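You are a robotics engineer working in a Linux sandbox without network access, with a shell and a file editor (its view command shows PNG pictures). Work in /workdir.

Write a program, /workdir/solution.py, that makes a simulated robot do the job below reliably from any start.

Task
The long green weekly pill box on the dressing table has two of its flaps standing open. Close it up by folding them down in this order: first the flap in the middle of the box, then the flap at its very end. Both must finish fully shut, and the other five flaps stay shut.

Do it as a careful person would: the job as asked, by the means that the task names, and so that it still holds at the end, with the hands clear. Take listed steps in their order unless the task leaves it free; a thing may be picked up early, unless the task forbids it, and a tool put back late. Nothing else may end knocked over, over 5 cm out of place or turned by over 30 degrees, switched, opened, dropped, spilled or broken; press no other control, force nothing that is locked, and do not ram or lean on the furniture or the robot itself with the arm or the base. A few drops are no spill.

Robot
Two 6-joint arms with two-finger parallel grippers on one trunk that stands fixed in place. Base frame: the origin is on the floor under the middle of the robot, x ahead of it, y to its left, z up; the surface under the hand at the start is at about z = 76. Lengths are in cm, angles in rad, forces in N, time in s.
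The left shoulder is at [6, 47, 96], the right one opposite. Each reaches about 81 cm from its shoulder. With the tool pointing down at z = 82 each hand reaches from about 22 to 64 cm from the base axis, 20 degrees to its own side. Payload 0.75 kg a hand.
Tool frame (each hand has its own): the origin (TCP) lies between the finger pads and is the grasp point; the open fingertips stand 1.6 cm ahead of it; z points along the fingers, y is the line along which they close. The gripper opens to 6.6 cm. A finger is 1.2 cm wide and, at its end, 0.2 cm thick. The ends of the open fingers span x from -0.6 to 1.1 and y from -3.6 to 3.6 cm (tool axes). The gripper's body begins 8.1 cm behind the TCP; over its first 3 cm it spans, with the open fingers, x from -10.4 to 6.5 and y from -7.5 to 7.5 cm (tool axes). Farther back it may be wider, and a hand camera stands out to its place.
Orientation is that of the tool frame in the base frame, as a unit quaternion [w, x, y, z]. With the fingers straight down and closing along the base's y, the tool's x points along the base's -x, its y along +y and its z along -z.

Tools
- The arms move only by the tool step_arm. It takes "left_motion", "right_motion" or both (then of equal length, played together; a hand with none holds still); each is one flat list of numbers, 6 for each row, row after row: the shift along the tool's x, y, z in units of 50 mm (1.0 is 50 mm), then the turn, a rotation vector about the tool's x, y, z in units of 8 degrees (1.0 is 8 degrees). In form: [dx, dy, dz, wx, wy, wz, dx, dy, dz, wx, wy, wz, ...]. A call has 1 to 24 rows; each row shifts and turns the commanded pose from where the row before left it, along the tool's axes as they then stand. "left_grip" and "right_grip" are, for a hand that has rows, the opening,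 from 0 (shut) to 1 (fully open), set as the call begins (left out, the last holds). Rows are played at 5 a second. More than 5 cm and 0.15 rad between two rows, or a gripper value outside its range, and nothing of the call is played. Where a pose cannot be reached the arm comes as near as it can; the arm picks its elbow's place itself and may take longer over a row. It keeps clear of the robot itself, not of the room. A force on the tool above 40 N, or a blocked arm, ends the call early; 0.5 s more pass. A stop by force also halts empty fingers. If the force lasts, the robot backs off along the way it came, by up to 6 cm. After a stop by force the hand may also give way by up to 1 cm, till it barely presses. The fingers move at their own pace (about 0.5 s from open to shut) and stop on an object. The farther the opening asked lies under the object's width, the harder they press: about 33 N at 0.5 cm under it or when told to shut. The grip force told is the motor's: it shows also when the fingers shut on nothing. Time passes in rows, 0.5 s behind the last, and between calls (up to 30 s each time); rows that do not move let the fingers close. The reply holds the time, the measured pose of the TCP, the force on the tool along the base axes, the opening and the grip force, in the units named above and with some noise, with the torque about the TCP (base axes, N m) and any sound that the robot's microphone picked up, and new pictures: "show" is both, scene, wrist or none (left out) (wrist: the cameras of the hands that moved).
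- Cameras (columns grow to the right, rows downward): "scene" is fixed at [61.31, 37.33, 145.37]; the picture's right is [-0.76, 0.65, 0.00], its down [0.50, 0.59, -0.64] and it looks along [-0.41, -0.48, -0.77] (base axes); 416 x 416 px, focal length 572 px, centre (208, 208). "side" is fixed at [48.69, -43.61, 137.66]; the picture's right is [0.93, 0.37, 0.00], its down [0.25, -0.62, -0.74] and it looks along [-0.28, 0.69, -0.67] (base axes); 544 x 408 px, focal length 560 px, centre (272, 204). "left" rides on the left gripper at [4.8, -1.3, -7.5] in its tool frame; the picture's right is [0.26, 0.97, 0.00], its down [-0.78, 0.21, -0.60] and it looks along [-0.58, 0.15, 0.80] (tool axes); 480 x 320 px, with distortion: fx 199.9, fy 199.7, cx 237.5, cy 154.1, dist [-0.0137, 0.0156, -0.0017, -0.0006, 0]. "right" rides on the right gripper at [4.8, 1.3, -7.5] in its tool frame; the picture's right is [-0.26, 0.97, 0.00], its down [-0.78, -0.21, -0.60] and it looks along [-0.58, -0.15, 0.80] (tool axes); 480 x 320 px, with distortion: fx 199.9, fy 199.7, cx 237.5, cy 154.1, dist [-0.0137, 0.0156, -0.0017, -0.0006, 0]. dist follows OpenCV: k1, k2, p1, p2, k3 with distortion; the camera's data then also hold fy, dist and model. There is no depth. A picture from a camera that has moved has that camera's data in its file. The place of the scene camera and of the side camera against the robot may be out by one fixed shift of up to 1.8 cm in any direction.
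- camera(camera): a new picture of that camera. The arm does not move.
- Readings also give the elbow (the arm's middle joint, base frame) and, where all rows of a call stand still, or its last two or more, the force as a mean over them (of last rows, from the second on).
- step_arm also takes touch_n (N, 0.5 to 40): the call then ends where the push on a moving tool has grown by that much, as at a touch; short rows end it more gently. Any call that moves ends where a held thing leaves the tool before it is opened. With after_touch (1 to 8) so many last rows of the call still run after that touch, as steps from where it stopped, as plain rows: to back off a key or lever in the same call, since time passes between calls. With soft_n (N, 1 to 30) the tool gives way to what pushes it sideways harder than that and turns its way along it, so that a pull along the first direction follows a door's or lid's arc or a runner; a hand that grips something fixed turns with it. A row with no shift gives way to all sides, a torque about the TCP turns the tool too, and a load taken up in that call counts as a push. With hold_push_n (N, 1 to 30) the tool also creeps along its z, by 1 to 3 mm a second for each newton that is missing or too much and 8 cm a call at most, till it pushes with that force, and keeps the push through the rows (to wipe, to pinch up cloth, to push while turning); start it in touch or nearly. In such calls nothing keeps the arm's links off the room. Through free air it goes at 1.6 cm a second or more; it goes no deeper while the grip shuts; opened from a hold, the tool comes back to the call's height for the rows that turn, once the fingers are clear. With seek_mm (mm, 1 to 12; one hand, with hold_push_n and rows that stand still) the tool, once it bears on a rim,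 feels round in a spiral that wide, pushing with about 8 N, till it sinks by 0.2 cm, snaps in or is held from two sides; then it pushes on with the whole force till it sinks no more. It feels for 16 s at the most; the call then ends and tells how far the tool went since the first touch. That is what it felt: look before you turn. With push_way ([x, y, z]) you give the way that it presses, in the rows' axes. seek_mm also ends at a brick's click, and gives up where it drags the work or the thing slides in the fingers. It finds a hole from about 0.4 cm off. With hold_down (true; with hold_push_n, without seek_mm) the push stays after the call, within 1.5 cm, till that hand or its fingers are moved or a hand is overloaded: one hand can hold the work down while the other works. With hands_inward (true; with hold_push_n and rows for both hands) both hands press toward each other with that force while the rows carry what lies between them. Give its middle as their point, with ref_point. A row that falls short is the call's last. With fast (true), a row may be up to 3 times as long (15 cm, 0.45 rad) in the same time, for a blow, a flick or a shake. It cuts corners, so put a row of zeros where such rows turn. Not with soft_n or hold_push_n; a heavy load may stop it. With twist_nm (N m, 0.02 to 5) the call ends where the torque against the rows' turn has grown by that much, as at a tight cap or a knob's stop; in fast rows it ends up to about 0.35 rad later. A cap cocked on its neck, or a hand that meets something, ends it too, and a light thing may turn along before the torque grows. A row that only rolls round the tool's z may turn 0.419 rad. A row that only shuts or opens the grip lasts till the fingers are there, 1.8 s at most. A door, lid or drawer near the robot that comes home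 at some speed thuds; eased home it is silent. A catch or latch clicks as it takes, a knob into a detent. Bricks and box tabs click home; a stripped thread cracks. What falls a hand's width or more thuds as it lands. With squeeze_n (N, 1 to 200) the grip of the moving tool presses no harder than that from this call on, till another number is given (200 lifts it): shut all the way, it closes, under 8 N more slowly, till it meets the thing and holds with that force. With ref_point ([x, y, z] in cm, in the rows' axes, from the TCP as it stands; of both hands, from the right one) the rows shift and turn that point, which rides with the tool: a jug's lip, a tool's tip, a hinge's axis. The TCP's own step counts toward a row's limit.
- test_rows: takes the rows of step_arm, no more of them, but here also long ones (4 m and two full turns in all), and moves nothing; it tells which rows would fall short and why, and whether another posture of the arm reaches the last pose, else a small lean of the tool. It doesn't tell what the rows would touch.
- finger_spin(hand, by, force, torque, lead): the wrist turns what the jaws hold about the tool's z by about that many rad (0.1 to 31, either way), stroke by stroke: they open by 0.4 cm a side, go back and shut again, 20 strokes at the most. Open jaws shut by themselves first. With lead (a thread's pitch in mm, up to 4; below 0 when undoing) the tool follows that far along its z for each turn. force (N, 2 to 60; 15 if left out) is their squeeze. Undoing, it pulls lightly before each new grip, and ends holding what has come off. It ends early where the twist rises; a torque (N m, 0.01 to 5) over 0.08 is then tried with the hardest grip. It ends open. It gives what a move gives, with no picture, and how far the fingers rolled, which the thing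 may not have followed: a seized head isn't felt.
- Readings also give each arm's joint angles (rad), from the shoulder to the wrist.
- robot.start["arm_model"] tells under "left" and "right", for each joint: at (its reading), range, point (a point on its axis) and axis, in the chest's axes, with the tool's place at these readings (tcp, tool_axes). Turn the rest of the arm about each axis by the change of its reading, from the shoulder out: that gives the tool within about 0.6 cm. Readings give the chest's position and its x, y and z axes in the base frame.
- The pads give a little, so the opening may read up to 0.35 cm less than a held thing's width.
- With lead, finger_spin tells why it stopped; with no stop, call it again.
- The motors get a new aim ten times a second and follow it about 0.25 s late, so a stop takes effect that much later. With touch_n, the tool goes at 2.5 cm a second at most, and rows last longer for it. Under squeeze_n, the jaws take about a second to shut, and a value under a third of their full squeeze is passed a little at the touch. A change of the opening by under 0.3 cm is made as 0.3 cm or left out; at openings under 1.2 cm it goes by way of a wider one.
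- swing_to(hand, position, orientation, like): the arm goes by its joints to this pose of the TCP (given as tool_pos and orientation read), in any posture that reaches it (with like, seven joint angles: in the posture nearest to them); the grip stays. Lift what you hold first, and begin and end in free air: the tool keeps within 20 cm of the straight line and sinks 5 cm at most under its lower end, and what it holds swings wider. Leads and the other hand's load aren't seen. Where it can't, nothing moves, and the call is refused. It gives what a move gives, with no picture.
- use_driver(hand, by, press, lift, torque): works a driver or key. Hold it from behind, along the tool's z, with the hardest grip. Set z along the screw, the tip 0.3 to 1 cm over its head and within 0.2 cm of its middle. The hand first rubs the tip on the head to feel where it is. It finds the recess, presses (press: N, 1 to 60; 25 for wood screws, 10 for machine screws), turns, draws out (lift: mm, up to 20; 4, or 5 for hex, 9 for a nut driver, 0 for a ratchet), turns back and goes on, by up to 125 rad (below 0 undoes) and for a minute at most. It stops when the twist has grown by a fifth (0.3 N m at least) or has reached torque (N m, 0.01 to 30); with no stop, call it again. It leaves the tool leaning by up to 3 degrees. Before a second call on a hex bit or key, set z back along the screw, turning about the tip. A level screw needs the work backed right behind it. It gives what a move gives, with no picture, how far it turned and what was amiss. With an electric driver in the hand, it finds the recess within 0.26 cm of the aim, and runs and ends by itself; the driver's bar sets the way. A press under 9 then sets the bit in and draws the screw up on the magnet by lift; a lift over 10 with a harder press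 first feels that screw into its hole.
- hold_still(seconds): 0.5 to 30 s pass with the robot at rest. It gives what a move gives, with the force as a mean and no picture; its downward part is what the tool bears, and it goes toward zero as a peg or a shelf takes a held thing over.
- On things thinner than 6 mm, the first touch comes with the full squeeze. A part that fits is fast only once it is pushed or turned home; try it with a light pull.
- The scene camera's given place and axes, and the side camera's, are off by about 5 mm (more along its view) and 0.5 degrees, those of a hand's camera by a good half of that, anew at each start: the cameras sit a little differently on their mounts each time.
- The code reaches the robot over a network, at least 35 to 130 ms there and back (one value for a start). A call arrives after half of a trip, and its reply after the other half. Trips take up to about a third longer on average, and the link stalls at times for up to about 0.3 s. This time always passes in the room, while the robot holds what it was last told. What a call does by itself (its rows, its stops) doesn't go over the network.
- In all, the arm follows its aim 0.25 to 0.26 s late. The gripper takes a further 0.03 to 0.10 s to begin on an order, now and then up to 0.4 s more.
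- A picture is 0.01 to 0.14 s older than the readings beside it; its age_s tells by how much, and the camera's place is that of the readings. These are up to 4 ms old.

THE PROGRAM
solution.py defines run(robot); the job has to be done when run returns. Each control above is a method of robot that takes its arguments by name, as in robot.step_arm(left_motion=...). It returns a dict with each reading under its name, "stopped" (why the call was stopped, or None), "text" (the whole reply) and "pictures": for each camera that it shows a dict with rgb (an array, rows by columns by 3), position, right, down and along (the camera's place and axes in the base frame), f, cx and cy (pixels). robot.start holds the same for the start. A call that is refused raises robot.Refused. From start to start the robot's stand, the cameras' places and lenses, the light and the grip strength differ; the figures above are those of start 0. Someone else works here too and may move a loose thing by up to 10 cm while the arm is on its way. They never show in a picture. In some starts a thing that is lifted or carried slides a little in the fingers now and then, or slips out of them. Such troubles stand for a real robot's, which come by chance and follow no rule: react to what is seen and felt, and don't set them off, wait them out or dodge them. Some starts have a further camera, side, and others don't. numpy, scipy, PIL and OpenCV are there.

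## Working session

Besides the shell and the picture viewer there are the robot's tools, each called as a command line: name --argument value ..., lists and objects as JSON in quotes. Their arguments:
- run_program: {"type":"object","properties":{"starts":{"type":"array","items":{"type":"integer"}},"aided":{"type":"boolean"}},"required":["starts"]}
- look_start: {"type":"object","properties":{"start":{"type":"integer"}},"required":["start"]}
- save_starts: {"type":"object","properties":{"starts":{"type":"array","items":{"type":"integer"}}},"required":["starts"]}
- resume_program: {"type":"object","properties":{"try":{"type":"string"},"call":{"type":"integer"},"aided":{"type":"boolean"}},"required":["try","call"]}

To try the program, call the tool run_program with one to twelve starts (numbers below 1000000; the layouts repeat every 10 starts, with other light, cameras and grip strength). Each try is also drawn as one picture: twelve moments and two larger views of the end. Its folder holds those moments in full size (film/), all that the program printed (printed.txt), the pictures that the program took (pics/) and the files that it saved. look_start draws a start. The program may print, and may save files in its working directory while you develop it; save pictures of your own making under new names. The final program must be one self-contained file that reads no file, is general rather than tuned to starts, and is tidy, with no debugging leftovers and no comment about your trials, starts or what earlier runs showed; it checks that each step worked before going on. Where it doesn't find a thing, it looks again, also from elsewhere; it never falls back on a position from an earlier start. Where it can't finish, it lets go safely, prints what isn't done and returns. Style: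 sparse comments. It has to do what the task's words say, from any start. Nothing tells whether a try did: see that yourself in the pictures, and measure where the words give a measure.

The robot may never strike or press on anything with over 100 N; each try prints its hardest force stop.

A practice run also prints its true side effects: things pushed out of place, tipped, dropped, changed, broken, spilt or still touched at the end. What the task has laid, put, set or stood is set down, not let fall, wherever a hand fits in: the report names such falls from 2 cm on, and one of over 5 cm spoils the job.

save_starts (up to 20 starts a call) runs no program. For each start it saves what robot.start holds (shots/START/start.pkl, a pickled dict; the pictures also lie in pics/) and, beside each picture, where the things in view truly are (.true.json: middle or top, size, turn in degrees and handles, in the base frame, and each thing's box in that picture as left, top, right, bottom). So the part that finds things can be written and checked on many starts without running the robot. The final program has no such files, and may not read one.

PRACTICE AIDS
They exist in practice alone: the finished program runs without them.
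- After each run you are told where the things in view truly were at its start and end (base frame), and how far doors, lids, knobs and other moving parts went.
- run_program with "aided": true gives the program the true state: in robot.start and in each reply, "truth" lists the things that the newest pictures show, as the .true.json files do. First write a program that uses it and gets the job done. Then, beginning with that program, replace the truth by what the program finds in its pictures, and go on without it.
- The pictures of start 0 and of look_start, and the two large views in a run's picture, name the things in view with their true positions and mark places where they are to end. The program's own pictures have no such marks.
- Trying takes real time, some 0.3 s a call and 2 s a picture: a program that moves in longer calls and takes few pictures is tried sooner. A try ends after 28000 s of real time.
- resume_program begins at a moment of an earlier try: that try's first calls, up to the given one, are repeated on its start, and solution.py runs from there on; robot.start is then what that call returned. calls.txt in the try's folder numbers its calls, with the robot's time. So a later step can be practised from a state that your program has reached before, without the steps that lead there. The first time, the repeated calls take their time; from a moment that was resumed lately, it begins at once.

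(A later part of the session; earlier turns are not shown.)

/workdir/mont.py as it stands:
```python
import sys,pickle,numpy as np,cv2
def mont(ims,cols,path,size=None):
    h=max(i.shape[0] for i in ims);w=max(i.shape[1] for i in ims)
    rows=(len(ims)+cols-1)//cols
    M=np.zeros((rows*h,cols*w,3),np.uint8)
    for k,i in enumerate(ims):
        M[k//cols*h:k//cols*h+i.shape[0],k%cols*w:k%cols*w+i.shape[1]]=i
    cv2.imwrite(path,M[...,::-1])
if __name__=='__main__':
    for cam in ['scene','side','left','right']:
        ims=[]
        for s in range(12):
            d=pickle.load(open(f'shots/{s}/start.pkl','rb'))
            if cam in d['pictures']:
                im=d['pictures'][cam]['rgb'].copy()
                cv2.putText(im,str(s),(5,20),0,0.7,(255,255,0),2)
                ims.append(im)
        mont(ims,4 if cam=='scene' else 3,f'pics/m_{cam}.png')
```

View /workdir/pics/m_scene.png

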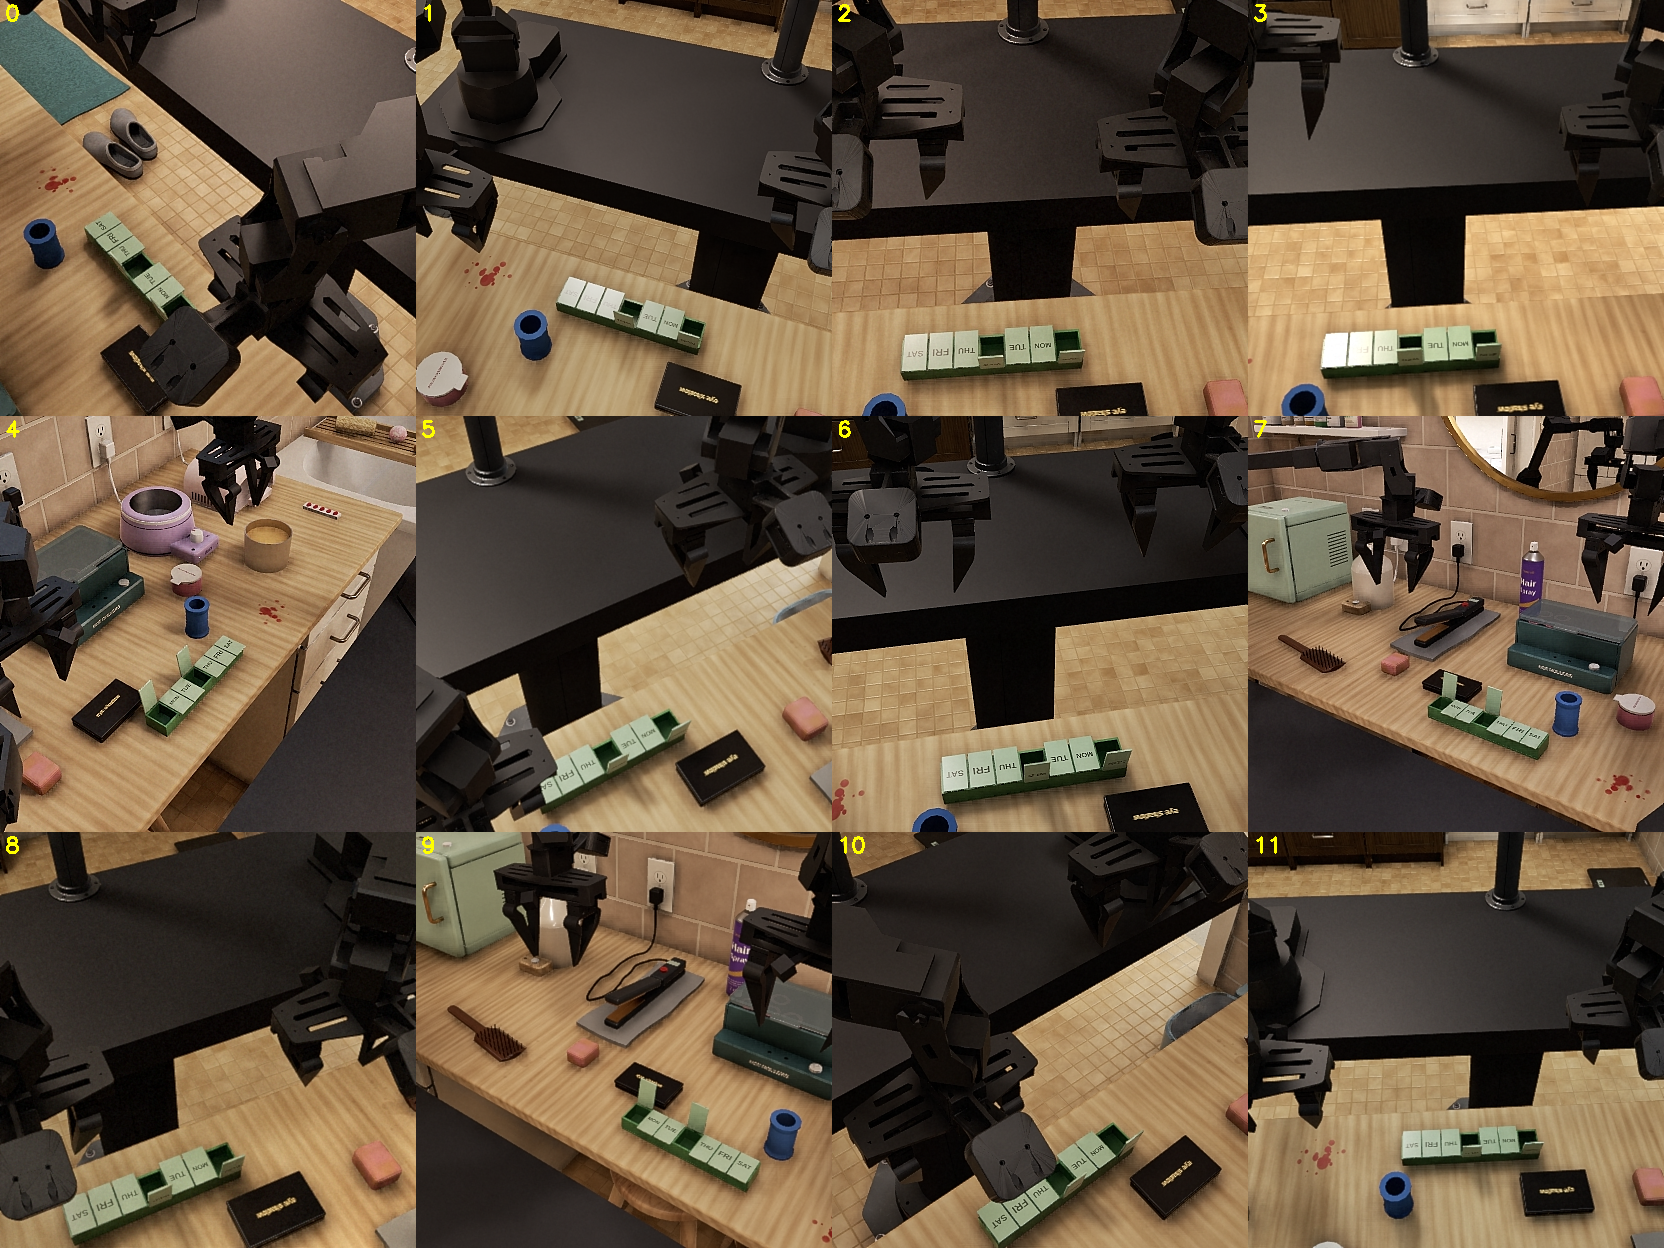

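View /workdir/pics/m_right.png

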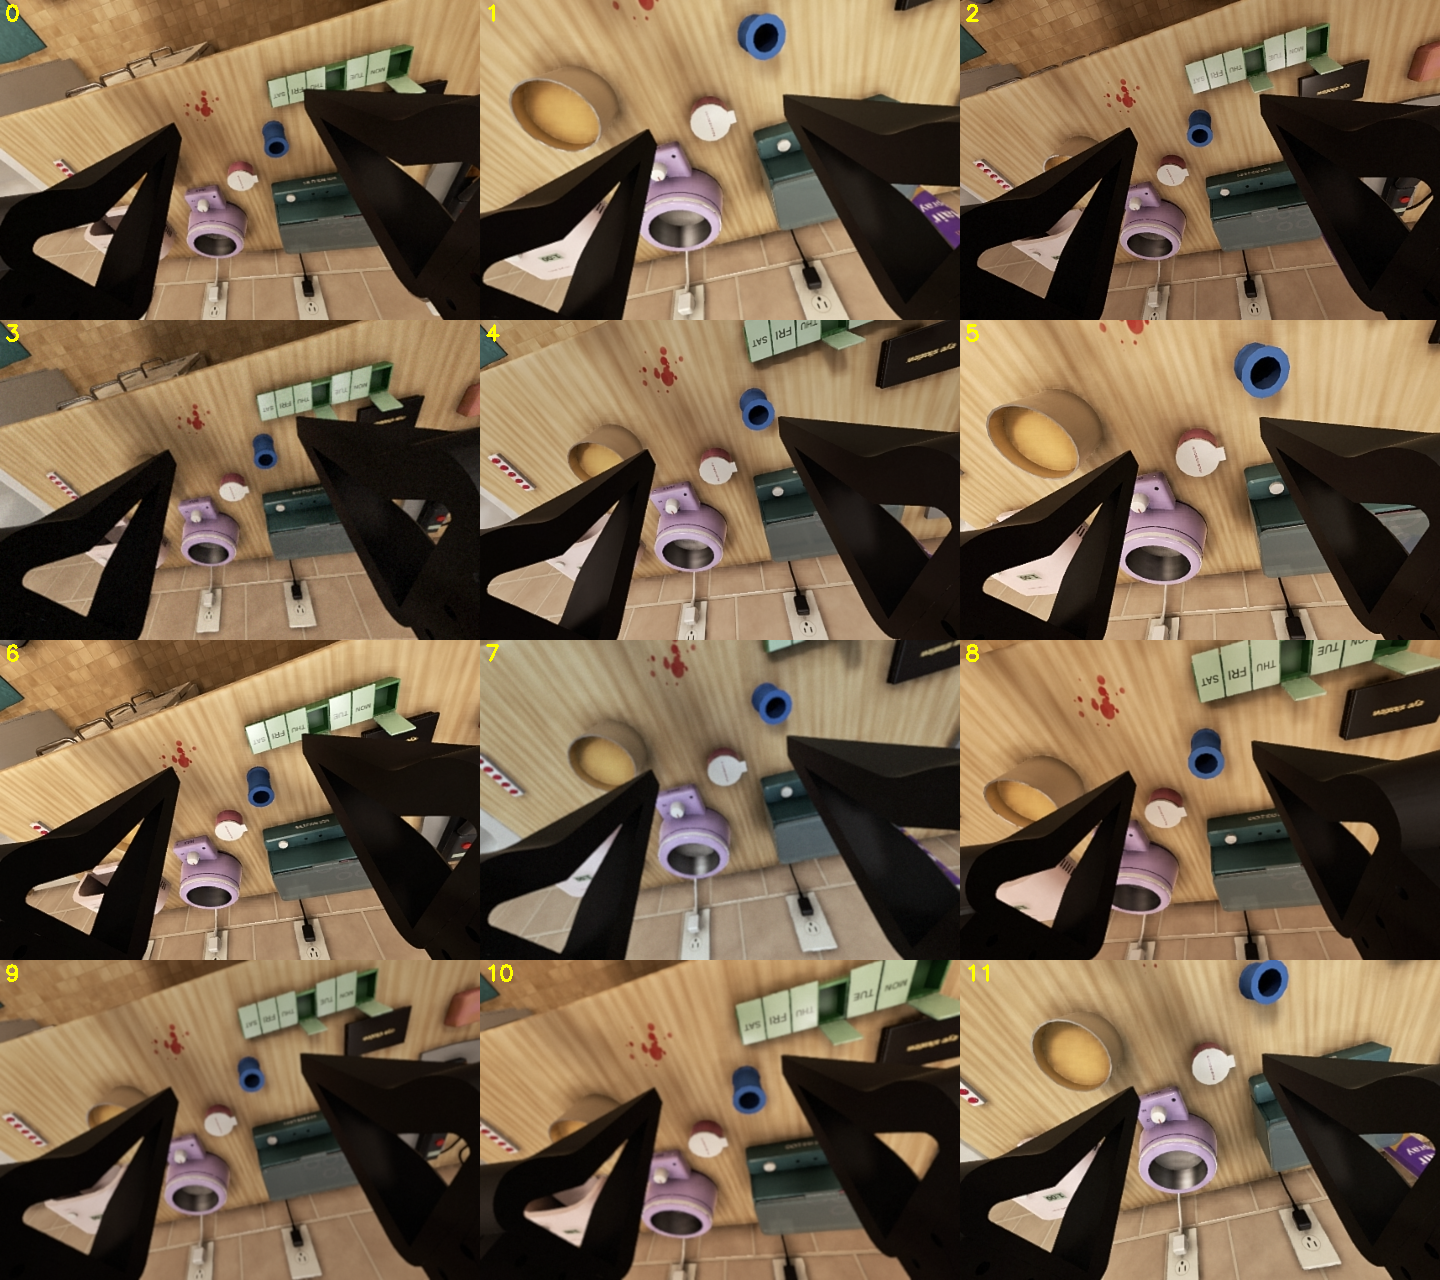

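```bash
cd /workdir; cat > solution.py <<'E'
import pickle
import numpy as np
from scipy.spatial.transform import Rotation as Rot

LOG=[]
def quat(q): return Rot.from_quat([q[1],q[2],q[3],q[0]]).as_matrix()
DOWN=np.diag([-1.,1,-1])
class Arm:
    def __init__(s,robot,side):
        s.robot=robot;s.side=side;s.r=robot.start
        s.p=np.array(s.r[side+'_tool_pos'],float);s.R=quat(s.r[side+'_orientation'])
    def rows(s,p,R,step=3.0):
        rv=Rot.from_matrix(s.R.T@R).as_rotvec()
        n=max(1,int(np.ceil(np.linalg.norm(p-s.p)/step)),int(np.ceil(np.linalg.norm(rv)/0.12)))
        d=(p-s.p)/n;out=[]
        for i in range(n):
            out+=list(s.R.T@d/5)+list(rv/n/np.radians(8))
            s.R=s.R@Rot.from_rotvec(rv/n).as_matrix();s.p=s.p+d
        return out
    def go(s,p,R=None,step=3.0,grip=None,tag='',still=0,**kw):
        R=s.R if R is None else R
        rows=s.rows(np.array(p,float),R,step)+[0]*6*still
        a={s.side+'_motion':[float(v) for v in rows]}
        if grip is not None:a[s.side+'_grip']=grip
        r=s.robot.step_arm(**a,**kw);s.r=r
        m=np.array(r[s.side+'_tool_pos']);Rm=quat(r[s.side+'_orientation'])
        print(tag,'t',r['t'],'cmd',s.p.round(2),'err',(m-s.p).round(2),np.degrees(Rot.from_matrix(Rm@s.R.T).as_rotvec()).round(1),'F',r[s.side+'_force'],r['stopped'],{k:v for k,v in r.items() if 'sound' in k or 'hear' in k})
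        if r.get('pictures') and 'truth' in r:
            print('      ',[(t['name'][12:15],t.get('now'),t['pivot']) for t in things(r) if 'wednes' in t['name'] or 'sunday' in t['name']])
        LOG.append((tag,s.side,s.p.copy(),s.R.copy(),r))
        return r
def things(r):
    t=r['truth']
    return t['things'] if isinstance(t,dict) else t

def run(robot):
    try: go(robot)
    finally: pickle.dump(LOG,open('log.pkl','wb'))
def go(robot):
    T={t['name']:t for t in things(robot.start)}
    piv=np.array(T['spare green wednesday lid']['pivot'])
    L=Arm(robot,'left');A=Arm(robot,'right')
    L.go([32,28,100],DOWN,tag='park')
    R=Rot.from_rotvec([np.radians(15),0,0]).as_matrix()@DOWN
    def tip(x,y,z): return piv+np.array([x,y,z])-1.6*R[:,2]
    r=A.go(tip(-8,0,14),R,grip=0,tag='view1',show='both',still=2)
    print(r['text']);print(list(r))
    A.go(tip(-5,0,8),R,tag='view2',show='both',still=2)
    A.go(tip(3,0,8),R,tag='above',show='both',still=2)
    A.go(tip(3,0,3),R,step=1.5,tag='behind',show='both',still=2)
    for x,z in [(1.5,3),(0.5,3),(-0.7,3),(-1.8,2.7),(-2.6,2),(-3,1.2),(-3,0.6),(-3,0),(-3,-0.6),(-3,-1.2),(-3,-1.8),(-3,-2.4)]:
        r=A.go(tip(x,0,z),R,step=0.5,tag=f'arc{x},{z}',show='both',still=2)
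        if 'click' in r['text'] or r['stopped']: print(r['text'])
        if r['stopped']:break
    A.go(tip(-3,0,3),R,step=1.5,tag='up',show='both',still=2)
    A.go(tip(-6,0,8),R,step=1.5,tag='up',show='both',still=2)
E
```

```text
(no output)
```

run_program --starts '[2]' --aided true

```text
start 2: the program ran to its end; ended at 31 s after 19 calls; force stops 0; side effects: none; picture: runs/002_start2/film.png
truly, at the start (base frame, cm): spare green wednesday lid middle [38.5, -7.0, 80.7], turned to 100.0 degrees (shut 0.0, open 115.0); spare green sunday lid middle [38.5, 1.9, 80.7], turned to 100.0 degrees (shut 0.0, open 115.0); spare green monday lid middle [35.7, -1.1, 78.6], turned to -0.0 degrees (shut 0.0, open 115.0); spare green saturday lid middle [35.7, -15.9, 78.6], turned to -0.0 degrees (shut 0.0, open 115.0); spare green friday lid middle [35.7, -13.0, 78.6], turned to -0.0 degrees (shut 0.0, open 115.0); spare green thursday lid middle [35.7, -10.0, 78.6], turned to -0.0 degrees (shut 0.0, open 115.0); eye shadow lid middle [43.9, 5.0, 77.5], turned to -0.0 degrees (shut 0.0, open 115.0); spare green tuesday lid middle [35.7, -4.0, 78.6], turned to -0.0 degrees (shut 0.0, open 115.0); makeup sponge middle [44.0, 19.0, 77.4]; eye shadow middle [44.0, 5.0, 76.5], turned -90.0 degrees; hair roller middle [44.0, -18.0, 79.1], turned 180.0 degrees; pill organizer middle [36.0, -7.0, 77.2], turned -90.0 degrees; remover pot lid middle [53.0, -26.9, 79.4], turned to -0.0 degrees (shut 0.0, open 150.0); flat iron jaw middle [60.9, 19.7, 81.6], turned to 12.0 degrees (shut 12.0, open 0.0); hair brush middle [39.0, 40.0, 77.0], turned -100.0 degrees; remover pad pot middle [53.0, -27.0, 77.5], turned 180.0 degrees
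truly, at the end (base frame, cm): spare green wednesday lid middle [35.3, -7.4, 78.6], turned to -0.0 degrees (shut 0.0, open 115.0); spare green sunday lid middle [38.1, 1.5, 80.7], turned to 100.1 degrees (shut 0.0, open 115.0); spare green thursday lid middle [35.3, -10.4, 78.6], turned to -0.0 degrees (shut 0.0, open 115.0); spare green tuesday lid middle [35.3, -4.5, 78.6], turned to -0.0 degrees (shut 0.0, open 115.0); spare green friday lid middle [35.3, -13.4, 78.6], turned to -0.0 degrees (shut 0.0, open 115.0); pill organizer middle [35.6, -7.4, 77.2], turned -90.0 degrees; spare green monday lid middle [35.3, -1.5, 78.6], turned to -0.0 degrees (shut 0.0, open 115.0); spare green saturday lid middle [35.3, -16.3, 78.6], turned to -0.0 degrees (shut 0.0, open 115.0); hair roller middle [44.0, -18.0, 79.1], turned 180.0 degrees; eye shadow lid middle [43.9, 5.0, 77.5], turned to -0.0 degrees (shut 0.0, open 115.0); eye shadow middle [44.0, 5.0, 76.5], turned -90.0 degrees; hair brush middle [39.0, 40.0, 77.0], turned -100.0 degrees; makeup sponge middle [44.0, 19.0, 77.4]; remover pot lid middle [53.0, -26.9, 79.4], turned to -0.0 degrees (shut 0.0, open 150.0); remover pad pot middle [53.0, -27.0, 77.5], turned 180.0 degrees; roller case button middle [60.0, -17.0, 80.3], slid to -0.0 (shut 0.0, open 0.3)
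truly, parts that move: spare green wednesday lid turns from 0 (shut) to 115 (open) degrees: 100 at the start, -0 to 100 on the way, -0 at the end; spare green sunday lid turns from 0 (shut) to 115 (open) degrees: 100 at the start, 100 to 100.1 on the way, 100.1 at the end; spare green monday lid turns from 0 (shut) to 115 (open) degrees: -0 at the start, -0 to -0 on the way, -0 at the end; spare green saturday lid turns from 0 (shut) to 115 (open) degrees: -0 at the start, -0 to -0 on the way, -0 at the end; spare green friday lid turns from 0 (shut) to 115 (open) degrees: -0 at the start, -0 to -0 on the way, -0 at the end; spare green thursday lid turns from 0 (shut) to 115 (open) degrees: -0 at the start, -0 to -0 on the way, -0 at the end; eye shadow lid turns from 0 (shut) to 115 (open) degrees: -0 at the start, -0 to -0 on the way, -0 at the end; spare green tuesday lid turns from 0 (shut) to 115 (open) degrees: -0 at the start, -0 to -0 on the way, -0 at the end
  -7.41 81.15] err [ 0.02 -0.11 -0.74] [-0.9  0.6 -0. ] F [10.3, 10.3, -3.8] None {}
       [('wed', 5.2, [38.0, -7.0, 78.4]), ('sun', 100.0, [38.0, 1.9, 78.4])]
arc-3,0.6 t 20.1 cmd [35.   -7.41 80.55] err [ 0.1   0.07 -0.13] [-0.4  0.3 -0.2] F [6.6, 7.8, 0.7] None {}
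       [('wed', 5.2, [38.0, -7.0, 78.4]), ('sun', 100.0, [38.0, 1.9, 78.4])]
arc-3,0 t 21.6 cmd [35.   -7.41 79.95] err [0.26 0.2  0.45] [ 0.2 -0.3 -0.2] F [5.4, 5.4, 4.5] None {}
       [('wed', 5.2, [38.0, -7.0, 78.4]), ('sun', 100.0, [38.0, 1.9, 78.4])]
arc-3,-0.6 t 23.0 cmd [35.   -7.41 79.35] err [0.31 0.32 0.98] [ 0.6 -0.6 -0.2] F [1.5, 0.1, 8.1] None {}
       [('wed', 4.4, [38.0, -7.0, 78.4]), ('sun', 100.0, [38.0, 2.0, 78.4])]
arc-3,-1.2 t 24.5 cmd [35.   -7.41 78.75] err [0.41 0.47 1.48] [ 1.1 -0.8 -0.3] F [1.6, 0.0, 12.4] None {}
       [('wed', 3.2, [38.1, -6.8, 78.4]), ('sun', 100.1, [38.2, 2.1, 78.4])]
arc-3,-1.8 t 25.9 cmd [35.   -7.41 78.15] err [0.5  0.6  1.84] [ 1.6 -1.  -0.2] F [-3.5, -4.3, 17.9] None {'heard': 'click'}
       [('wed', -0.0, [38.2, -6.6, 78.4]), ('sun', 100.1, [38.3, 2.3, 78.4])]
t: 25.9
left_tool_pos: [32.1, 27.94, 99.8]
left_orientation: [-0.006, 0.0, 1.0, -0.001]
left_force: [5.1, -4.0, -1.0]
left_mean force: [4.93, -3.72, -0.83]
left_moment: [0.12, 0.03, -0.03]
left_width: 6.61
left_grip_force: 0.0
left_joint angles: [0.625, -0.089, 0.0, 1.883, 0.009, 1.356, 0.623]
left_elbow: [8.59, 45.1, 126.39]
right_tool_pos: [35.5, -6.81, 79.99]
right_orientation: [0.009, 0.001, 0.99, 0.144]
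right_force: [-3.5, -4.3, 17.9]
right_mean force: [-2.48, -4.51, 18.11]
right_moment: [-0.35, 0.42, 0.16]
right_width: 0.0
right_grip_force: 25.7
right_joint angles: [0.871, 0.586, 0.0, 1.648, 0.269, 0.689, 0.684]
right_elbow: [19.9, -30.5, 117.69]
right joints allow a turn about the tool's z of: [2.269, -3.665]
chest position: [-0.02, 0.01, 95.98]
chest axes: [[1.0, 0.0, 0.0002], [0.0, 1.0, 0.0001], [-0.0002, -0.0001, 1.0]]
heard: click
arc-3,-2.4 t 27.4 cmd [35.   -7.41 77.55] err [0.64 0.81 2.45] [ 2.1 -1.3 -0.4] F [-3.8, -5.9, 23.3] None {}
       [('wed', -0.0, [38.4, -6.4, 78.4]), ('sun', 100.1, [38.4, 2.5, 78.4])]
up t 29.3 cmd [35.   -7.41 82.95] err [-0.39 -0.39 -1.5 ] [-1.3  1.1  0.1] F [0.1, 0.9, -8.7] None {}
       [('wed', -0.0, [37.6, -7.4, 78.4]), ('sun', 100.1, [37.6, 1.5, 78.4])]
up t 31.1 cmd [32.   -7.41 87.95] err [ 0.15 -0.04 -1.09] [-0.7  0.5 -0.1] F [11.5, 12.7, -5.4] None {}
       [('wed', -0.0, [37.6, -7.4, 78.4]), ('sun', 100.1, [37.6, 1.5, 78.4])]
```

```bash
cd /workdir; ls runs/002_start2 runs/002_start2/pics | head -40; head -c 5000 runs/002_start2/printed.txt
```

```text
runs/002_start2:
calls.txt
film
film.png
log.pkl
pics
printed.txt
solution.py

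runs/002_start2/pics:
000_left.json
000_left.png
000_right.json
000_right.png
000_scene.json
000_scene.png
000_side.json
000_side.png
002_right.json
002_right.png
002_scene.json
002_scene.png
003_right.json
003_right.png
003_scene.json
003_scene.png
004_right.json
004_right.png
004_scene.json
004_scene.png
005_right.json
005_right.png
005_scene.json
005_scene.png
006_right.json
006_right.png
006_scene.json
006_scene.png
007_right.json
007_right.png
park t 1.9 cmd [ 32.  28. 100.] err [ 0.16 -0.24 -0.29] [0.3 0.8 0.1] F [12.3, -11.1, 3.2] None {}
view1 t 4.0 cmd [30.   -7.41 93.95] err [ 0.17 -0.08  0.66] [ 0.4 -0.7 -0.1] F [-1.9, -4.3, 1.8] None {}
       [('wed', 100.0, [38.0, -7.0, 78.4]), ('sun', 100.0, [38.0, 1.9, 78.4])]
t: 4.0
left_tool_pos: [32.18, 27.84, 99.7]
left_orientation: [-0.008, 0.0, 1.0, 0.001]
left_force: [11.1, -9.4, 3.2]
left_mean force: [11.71, -9.8, 3.22]
left_moment: [0.31, 0.23, 0.01]
left_width: 6.61
left_grip_force: 0.0
left_joint angles: [0.627, -0.082, 0.0, 1.88, 0.009, 1.36, 0.623]
left_elbow: [8.79, 45.0, 126.4]
right_tool_pos: [30.17, -7.49, 94.61]
right_orientation: [0.006, 0.0, 0.991, 0.134]
right_force: [-1.9, -4.3, 1.8]
right_mean force: [1.36, 1.37, 5.44]
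right_moment: [0.15, -0.23, 0.0]
right_width: 0.0
right_grip_force: 25.7
right_joint angles: [0.96, 0.257, 0.0, 1.642, 0.169, 1.021, 0.887]
right_elbow: [13.7, -36.11, 123.5]
right joints allow a turn about the tool's z of: [2.094, -3.84]
chest position: [0.0, 0.01, 95.98]
chest axes: [[1.0, 0.0, 0.0], [0.0, 1.0, 0.0], [0.0, 0.0, 1.0]]
['stopped', 'text', 't', 'left_tool_pos', 'left_orientation', 'left_force', 'left_mean force', 'left_moment', 'left_width', 'left_grip_force', 'left_joint angles', 'left_elbow', 'right_tool_pos', 'right_orientation', 'right_force', 'right_mean force', 'right_moment', 'right_width', 'right_grip_force', 'right_joint angles', 'right_elbow', "right joints allow a turn about the tool's z of", 'chest position', 'chest axes', 'truth', 'pictures']
view2 t 5.6 cmd [33.   -7.41 87.95] err [0.13 0.14 0.73] [ 0.3 -0.5  0.1] F [1.5, 2.1, 5.8] None {}
       [('wed', 100.0, [38.0, -7.0, 78.4]), ('sun', 100.0, [38.0, 1.9, 78.4])]
above t 7.3 cmd [41.   -7.41 87.95] err [-0.22  0.07  0.27] [ 0.1 -0.1 -0.1] F [-14.5, -13.4, -1.8] None {}
       [('wed', 100.0, [38.0, -7.0, 78.4]), ('sun', 100.0, [38.0, 1.9, 78.4])]
behind t 9.1 cmd [41.   -7.41 82.95] err [0.17 0.33 0.7 ] [ 0.3 -0.3 -0. ] F [3.0, 3.2, 6.2] None {}
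       [('wed', 100.0, [38.0, -7.0, 78.4]), ('sun', 100.0, [38.0, 1.9, 78.4])]
arc1.5,3 t 10.8 cmd [39.5  -7.41 82.95] err [ 0.14 -0.03 -0.83] [-0.9  0.7  0.1] F [13.4, 12.8, -2.7] None {}
       [('wed', 91.7, [38.0, -7.0, 78.4]), ('sun', 100.0, [38.0, 1.9, 78.4])]
arc0.5,3 t 12.3 cmd [38.5  -7.41 82.95] err [ 0.08 -0.16 -1.31] [-1.3  1.1  0.1] F [15.3, 14.1, -4.3] None {}
       [('wed', 71.5, [38.0, -7.0, 78.4]), ('sun', 100.0, [38.0, 1.9, 78.4])]
arc-0.7,3 t 13.9 cmd [37.3  -7.41 82.95] err [ 0.01 -0.23 -1.29] [-1.3  1.   0.1] F [13.7, 13.6, -4.8] None {}
       [('wed', 42.7, [38.0, -7.0, 78.4]), ('sun', 100.0, [38.0, 1.9, 78.4])]
arc-1.8,2.7 t 15.6 cmd [36.2  -7.41 82.65] err [ 0.02 -0.21 -1.2 ] [-1.3  0.9  0.1] F [14.1, 13.9, -4.6] None {}
       [('wed', 26.6, [38.0, -7.0, 78.4]), ('sun', 100.0, [38.0, 1.9, 78.4])]
arc-2.6,2 t 17.2 cmd [35.4  -7.41 81.95] err [-0.08 -0.14 -1.17] [-1.3  0.9  0.1] F [12.5, 13.3, -5.7] None {}
       [('wed', 11.4, [38.0, -7.0, 78.4]), ('sun', 100.0, [38.0, 1.9, 78.4])]
arc-3,1.2 t 18.7 cmd [35.   -7.41 81.15] err [ 0.02 -0.11 -0.74] [-0.9  0.6 -0. ] F [10.3, 10.3, -3.8] None {}
       [('wed', 5.2, [38.0, -7.0, 78.4]), ('sun', 100.0, [38.0, 1.9, 78.4])]
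arc-3,0.6 t 20.1 cmd [35.   -7.41 80.55] err [ 0.1   0.07 -0.13] [-0.4  0.3 -0.2] F [6.6, 7.8, 0.7] None {}
       [('wed', 5.2, [38.0, -7.0, 78.4]), ('sun', 100.0, [38.0, 1.9, 78.4])]
arc-3,0 t 21.6 cmd [35.   -7.41 79.95] err [0.26 0.2  0.45] [ 0.2 -0.3 -0.2] F [5.4, 5.4, 4.5] None {}
       [('wed', 5.2, [38.0, -7.0, 78.4]), ('sun', 100.0, [38.0, 1.9, 78.4])]
arc-3,-0.6 t 23.0 cmd [35.   -7.41 79.35] err [0.31 0.32 0.98] [ 0.6 -0.6 -0.2] F [1.5, 0.1, 8.1] None {}
       [('wed', 4.4, [38.0, -7.0, 78.4]), ('sun', 100.0, [38.0, 2.0, 78.4])]
arc-3,-1.2 t 24.5 cmd [35.   -7.41 78.75] err [0.41 0.47 1.48] [ 1.1 -0.8 -0.3] F [1.6, 0.0, 12.4] None {}
       [('wed', 3.2, [38.1, -6.8, 78.4]), ('sun', 100.1, [38.2, 2.1, 78.4])]
arc-3,-1.8 t 25.9 cmd [35.   -7.41 78.15] err [0.5  0.6  1.84] [ 1.6 -1.  -0.2] F [-3.5, -4.3, 17.9] None {'heard': 'click'}
       [('wed', -0.0, [38.2, -6.6, 78.4]), ('sun', 100.1, [38.3, 2.3, 78.4])]
t: 25.9
left_tool_pos: [32.1, 27.94, 99.8]
left_orientation: [-0.006, 0.0, 1.0, -0.001]
left_force: [5.1, -4.0, -1.0]
left_mean force: [4.93, -3.72, -0.83]
left_moment: [0.12, 0.03, -0.03]
left_width: 6.61
left_grip_force: 0.0
left_joint angles: [0.625, -0.089, 0.0, 1.883, 0.009, 1.356, 0.623]
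left_elbow: [8.59, 45.1, 126.39]
right_tool_pos: [35.5, -6.81, 79.99]
right_orientation: [0.009, 0.001, 0.99, 0.144]
right_force: [-3.5, -4.3, 17.9]
right_mean force: [-2.48, -4.51, 18.11]
right_moment: [-0.35, 0.42, 0.16]
right_width: 0.0
right_grip_force: 25.7
right_joint angles: [0.871, 0.586, 0.0, 1.648, 0.269, 0.689, 0.684]
right_elbow: [19.9, -30.5, 117.69]
right joints allow a turn about the tool's z of: [2.269, -3.665]
chest position: [-0.02, 0.01, 95.98]
chest axes: [[1.0, 0.0, 0.0002], [0.0, 1.0, 0.0001], [-0.0002, -0.0001, 1.0]]
heard:
```

View /workdir/runs/002_start2/film.png

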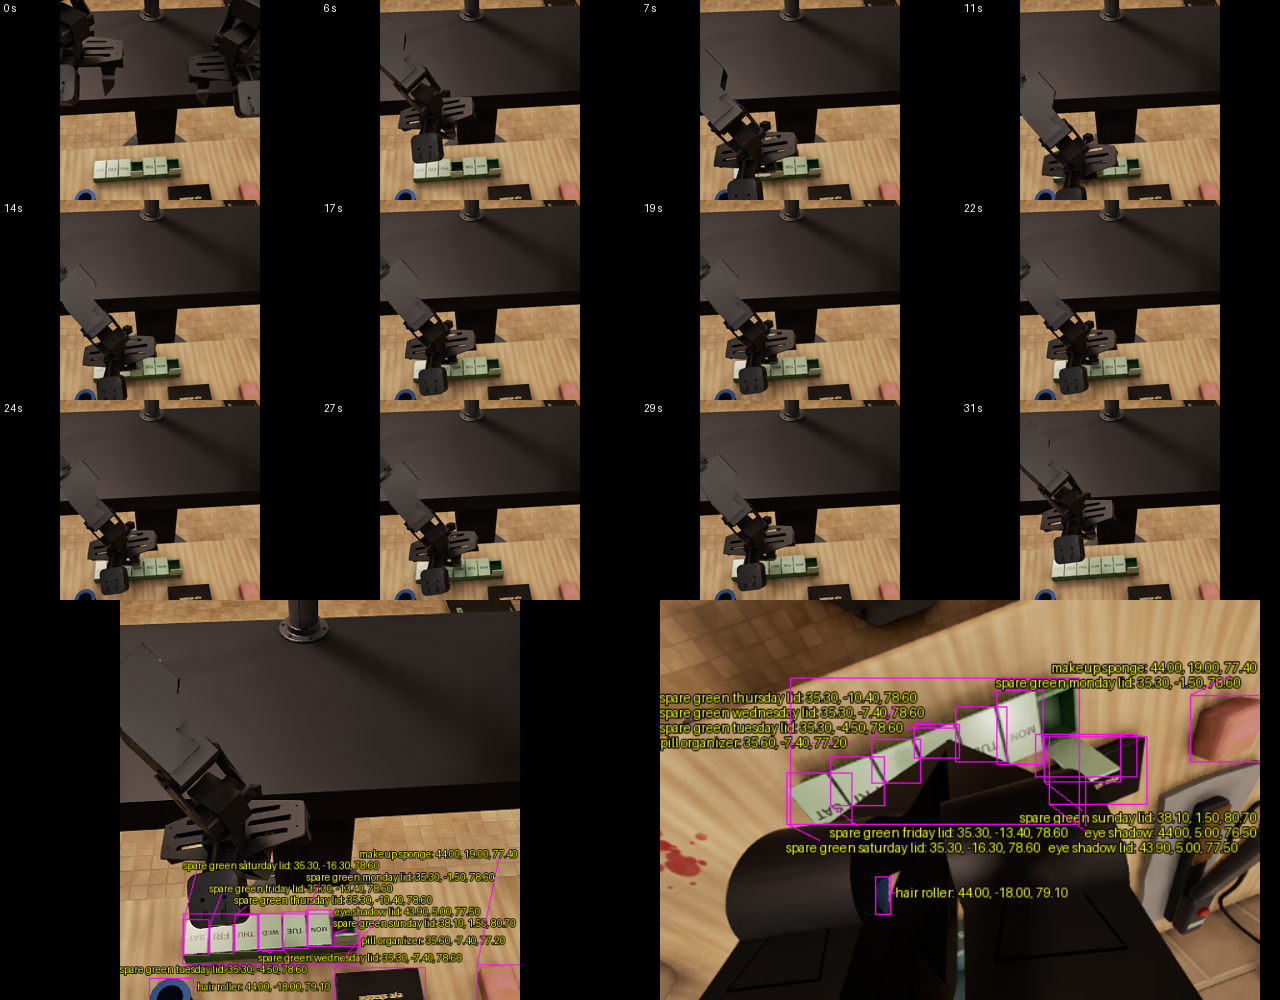

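```bash
cd /workdir; python3 - <<'E'
import pickle,cv2,numpy as np
from mont import mont
L=pickle.load(open('runs/002_start2/log.pkl','rb'))
ims=[]
for k in [1,2,3,4,5,7,9,11,15,17,18]:
    tag,side,p,R,r=L[k]
    im=r['pictures']['right']['rgb'].copy();cv2.putText(im,tag,(5,310),0,0.6,(255,255,0),1);ims.append(im)
mont(ims,3,'pics/a.png')
print({k:v for k,v in L[1][4]['pictures']['right'].items() if k!='rgb'})
E
cat runs/002_start2/calls.txt | head -8
```

```text
{'position': array([ 25.18,  -8.15, 101.99]), 'right': array([0.2555, 0.9313, 0.2597]), 'down': array([ 0.7676, -0.3587,  0.5313]), 'along': array([ 0.5879,  0.0635, -0.8065]), 'f': 199.9, 'cx': 237.5, 'cy': 154.1, 'fy': 199.7, 'dist': array([-0.0137,  0.0156, -0.0017, -0.0006,  0.    ]), 'model': 'radial', 'age_s': 0.04}
1 1.9 s step_arm
2 4.0 s step_arm
3 5.6 s step_arm
4 7.3 s step_arm
5 9.1 s step_arm
6 10.8 s step_arm
7 12.3 s step_arm
8 13.9 s step_arm
```

View /workdir/pics/a.png

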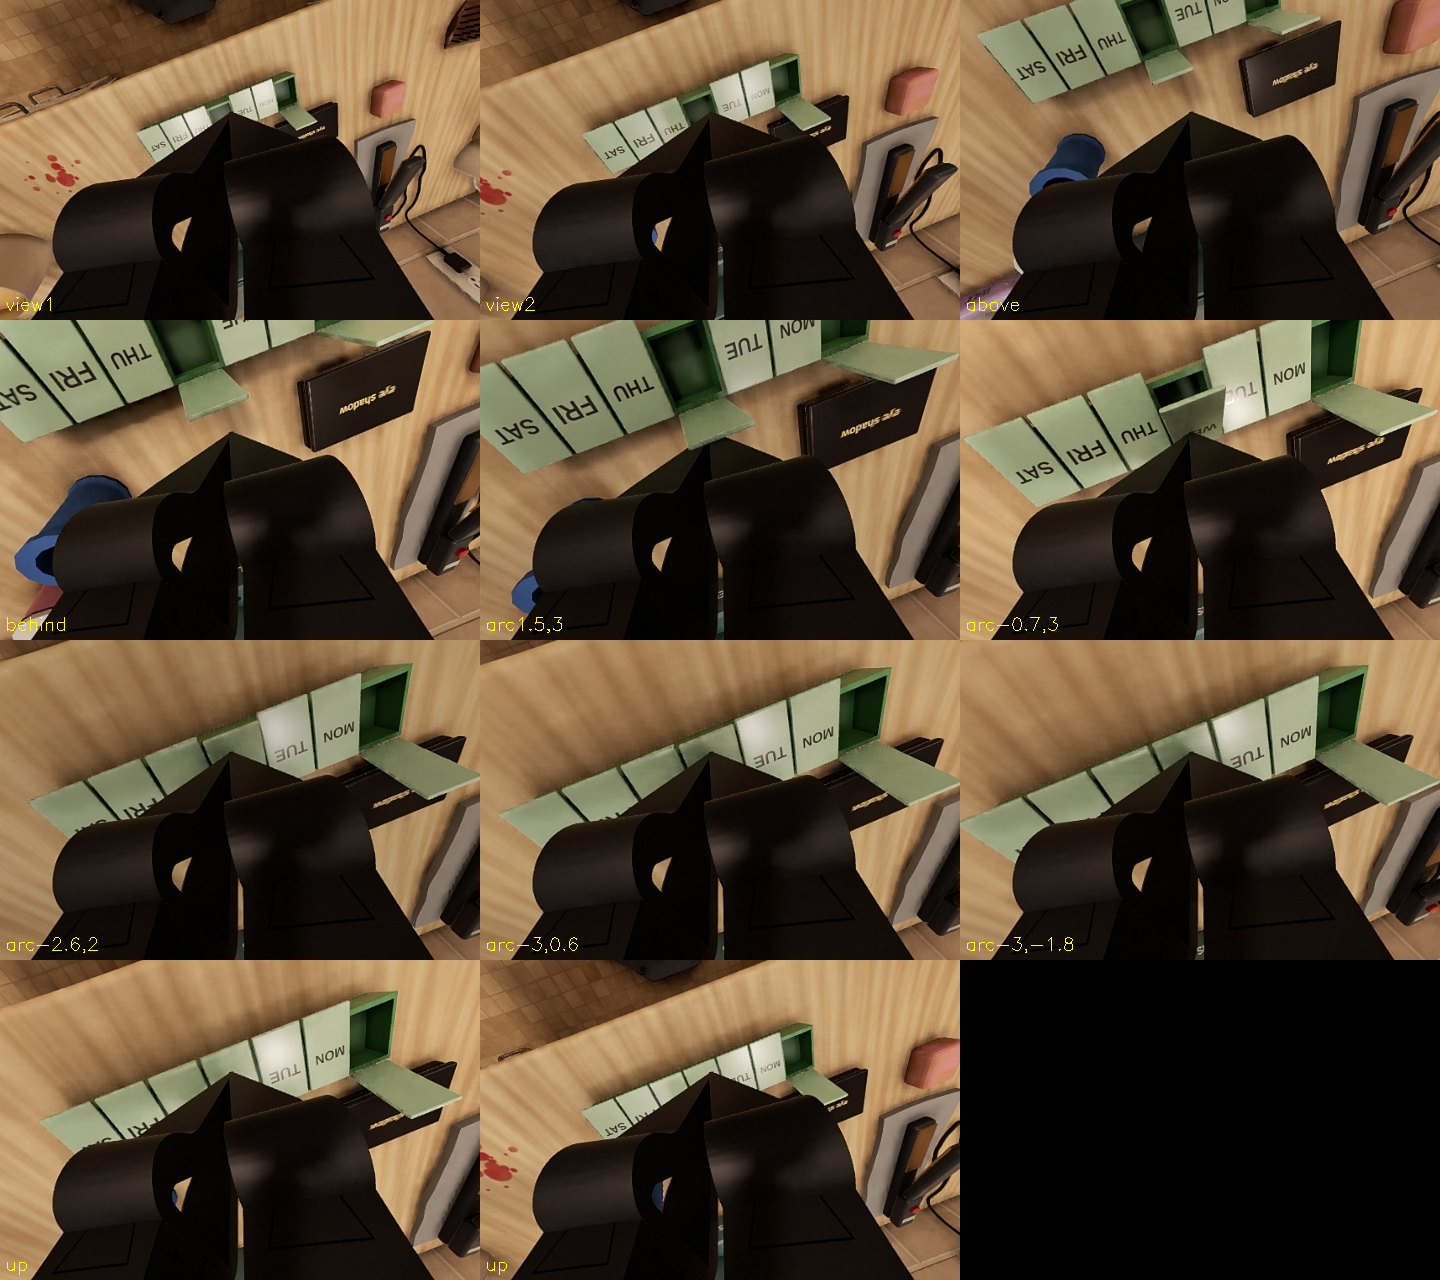

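```bash
cd /workdir; cat > col.py <<'E'
import pickle,cv2,numpy as np,json,glob
from mont import mont
def truth(s):
    T={}
    for f in glob.glob(f'shots/{s}/pics/*.true.json'):
        for t in json.load(open(f))['things']: T[t['name']]=t
    return np.array(T['spare green wednesday lid']['pivot'])
def proj(p,P):
    d=np.asarray(P,float)-p['position'];z=d@p['along']
    return np.stack([p['cx']+p['f']*(d@p['right'])/z,p['cy']+p['f']*(d@p['down'])/z],-1)
if __name__=='__main__':
  ims=[]
  for s in range(20):
    d=pickle.load(open(f'shots/{s}/start.pkl','rb'));piv=truth(s)
    for cam in ['scene','side']:
        p=d['pictures'][cam];c=proj(p,piv+[-2,0,0]).astype(int)
        im=cv2.GaussianBlur(p['rgb'].astype(np.float32),(0,0),0.7)
        a=np.log((im[...,1]+6)/(im[...,0]+6));lum=im[...,1]
        ref=np.percentile(a[lum>0.5*np.percentile(lum,90)],40)
        A=np.clip((a-ref)/0.6*255,0,255).astype(np.uint8)
        A=cv2.applyColorMap(A,cv2.COLORMAP_JET)[...,::-1]
        cr=lambda i:cv2.getRectSubPix(np.ascontiguousarray(i),(200,100),(float(c[0]),float(c[1])))
        o=np.vstack([cr(p['rgb']),cr(A)]);cv2.putText(o,f'{s} {ref:.2f}',(2,12),0,0.45,(255,255,0),1);ims.append(o)
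  mont(ims,8,'pics/a.png')
E
python3 col.py
```

```text
(no output)
```

View /workdir/pics/a.png

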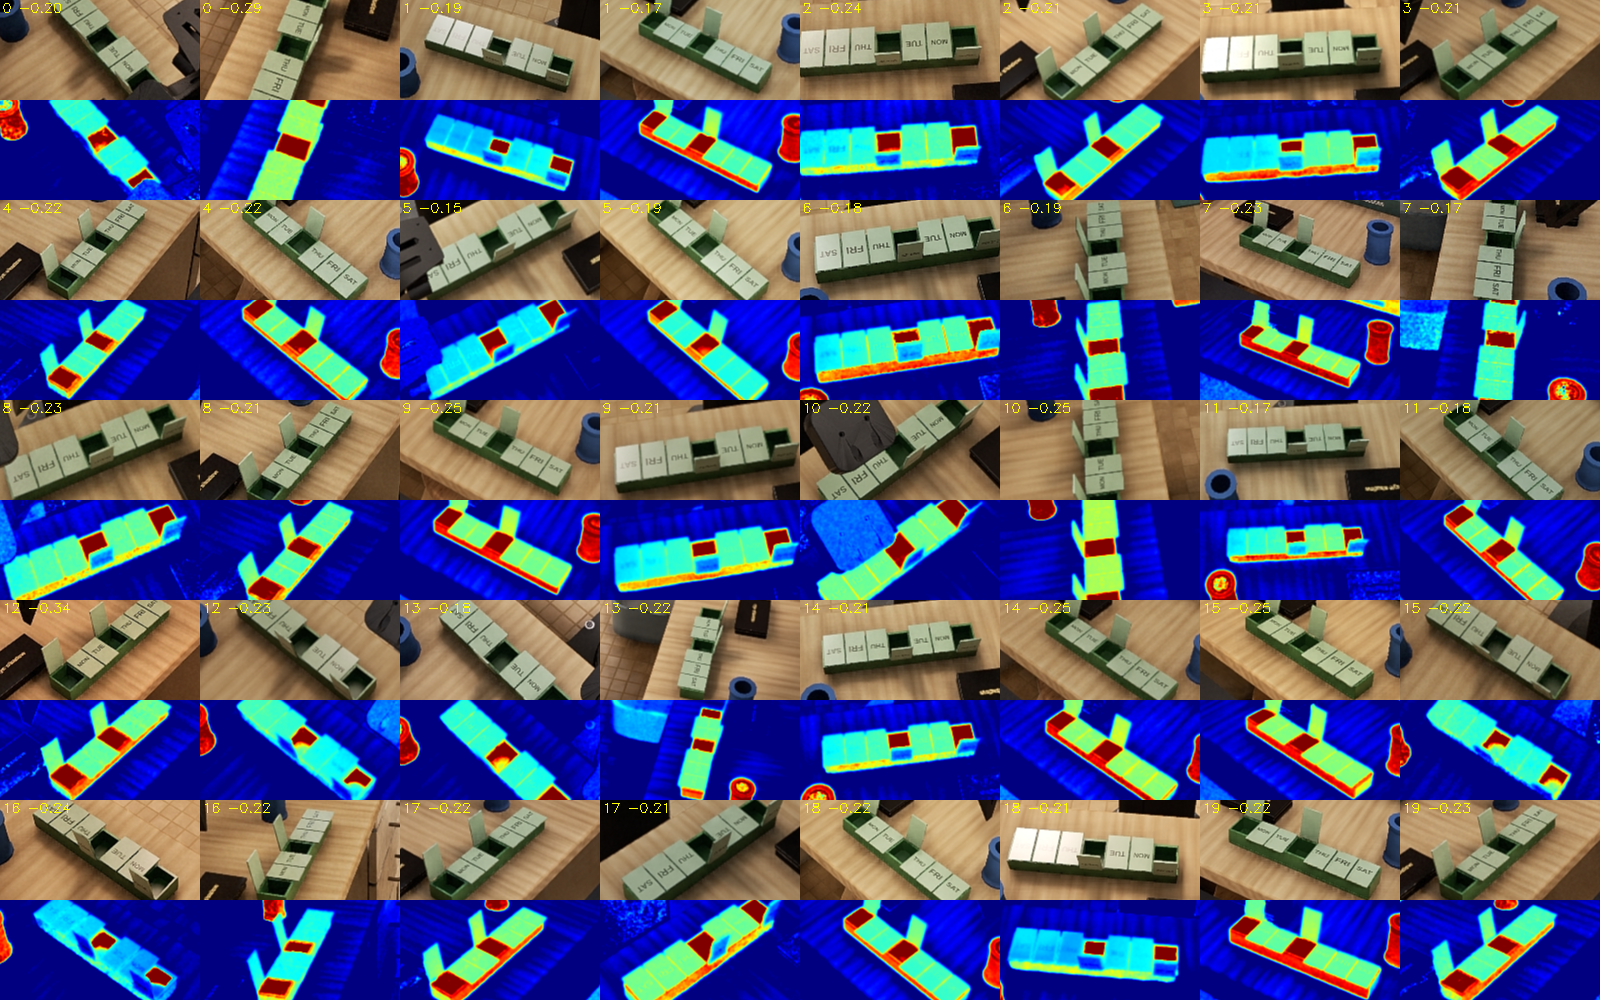

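```bash
cd /workdir; cat > solution.py <<'E'
import pickle
import numpy as np
from scipy.spatial.transform import Rotation as Rot

LOG=[]
TIP=np.array([0.7,0,1.6])
def quat(q): return Rot.from_quat([q[1],q[2],q[3],q[0]]).as_matrix()
def rot(ax,deg): return Rot.from_euler(ax,deg,degrees=True).as_matrix()
DOWN=np.diag([-1.,1,-1])
class Arm:
    def __init__(s,robot,side):
        s.robot=robot;s.side=side;s.r=robot.start
        s.R=quat(s.r[side+'_orientation']);s.p=s.tip()
    def tip(s): return np.array(s.r[s.side+'_tool_pos'])+quat(s.r[s.side+'_orientation'])@TIP
    def go(s,p,R=None,step=3.0,grip=None,tag='',still=0,**kw):
        R=s.R if R is None else R
        p=np.array(p,float)
        rv=Rot.from_matrix(s.R.T@R).as_rotvec()
        n=max(1,int(np.ceil(np.linalg.norm(p-s.p)/step)),int(np.ceil(np.linalg.norm(rv)/0.12)))
        d=((p-R@TIP)-(s.p-s.R@TIP))/n;rows=[]
        for i in range(n):
            rows+=list(s.R.T@d/5)+list(rv/n/np.radians(8))
            s.R=s.R@Rot.from_rotvec(rv/n).as_matrix()
        s.p=p
        a={s.side+'_motion':[float(v) for v in rows+[0]*6*still]}
        if grip is not None:a[s.side+'_grip']=grip
        r=s.robot.step_arm(**a,**kw);s.r=r
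        print(s.side[0],tag,'t',r['t'],'tip',s.tip().round(2),'err',(s.tip()-s.p).round(2),'F',r.get(s.side+'_mean force',r[s.side+'_force']),r['stopped'] or '',r.get('heard',''),
          [(t['name'][12:15],t.get('now'),t['pivot'][:2]) for t in things(r) if 'wednes' in t['name'] or 'sunday' in t['name']] if r.get('pictures') else '')
        LOG.append((tag,s.side,s.p.copy(),s.R.copy(),r))
        return r
def things(r):
    t=r.get('truth',[])
    return t['things'] if isinstance(t,dict) else t
def run(robot):
    try: go(robot)
    finally: pickle.dump(LOG,open('log.pkl','wb'))
def go(robot):
    arms={k:Arm(robot,k) for k in ('left','right')}
    T={t['name']:t for t in things(robot.start)}
    for name in ['spare green wednesday lid','spare green sunday lid']:
        piv=np.array(T[name]['pivot'])
        side='left' if piv[1]>0 else 'right';sg=1 if side=='left' else -1
        A=arms[side];O=arms['right' if side=='left' else 'left']
        O.go([30,-30*sg,100],DOWN,tag='park',grip=0)
        S=np.array([6,47*sg,96.])
        best=None
        for a in range(10,21,5):
            for b in range(6,40,3):
                R=rot('x',-sg*a)@rot('y',-b)@DOWN
                d=np.linalg.norm(piv+[3,0,7]-21.6*R[:,2]-S)
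                c=a*a+3*b*b+1e4*max(0,d-56.5)
                if best is None or c<best[0]:best=(c,a,b,d,R)
        print(best[1:4]);R=best[4]
        def upd(r):
            T.update({t['name']:t for t in things(r)});return np.array(T[name]['pivot'])
        piv=upd(A.go(piv+[-0.5,0,10],R,grip=0,tag='view',show='both',still=2))
        piv=upd(A.go(piv+[2.8,0,7],tag='above',show='wrist',still=1))
        def servo(x,z,ff=0,**kw):
            e=A.tip()-A.p
            return A.go(piv+[x,0,z+ff]-e,step=0.8,**kw)
        servo(2.8,4.6,tag='down')
        servo(2.8,3.4,tag='behind',show='wrist',still=1)
        servo(2.0,3.3,ff=0.6,tag='s')
        for x,z,sh in [(1.2,3.2,0),(0.3,3.2,1),(-0.6,3.1,0),(-1.5,2.8,1),(-2.3,2.4,0),(-2.9,1.9,0),(-3.3,1.4,1)]:
            servo(x,z,tag='sweep',**({'show':'wrist','still':1} if sh else {}))
        z0=A.p.copy()
        for i in range(20):
            e=A.tip()-A.p
            p=piv+[-3.3,0,0]-e;p[2]=A.p[2]-0.4
            r=A.go(p,step=0.5,tag='press',still=2)
            if 'click' in r.get('heard','') or r['stopped'] or r[side+'_mean force'][2]>32:break
        piv=upd(A.go(A.p,tag='held',show='wrist'))
        A.go(z0+[0,0,1.5],step=1.0,tag='release')
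        piv=upd(A.go(piv+[-1.5,0,6],tag='check',show='wrist',still=1))
        piv=upd(A.go(piv+[-0.5,0,10],tag='check2',show='both',still=1))
E
```

```text
(no output)
```

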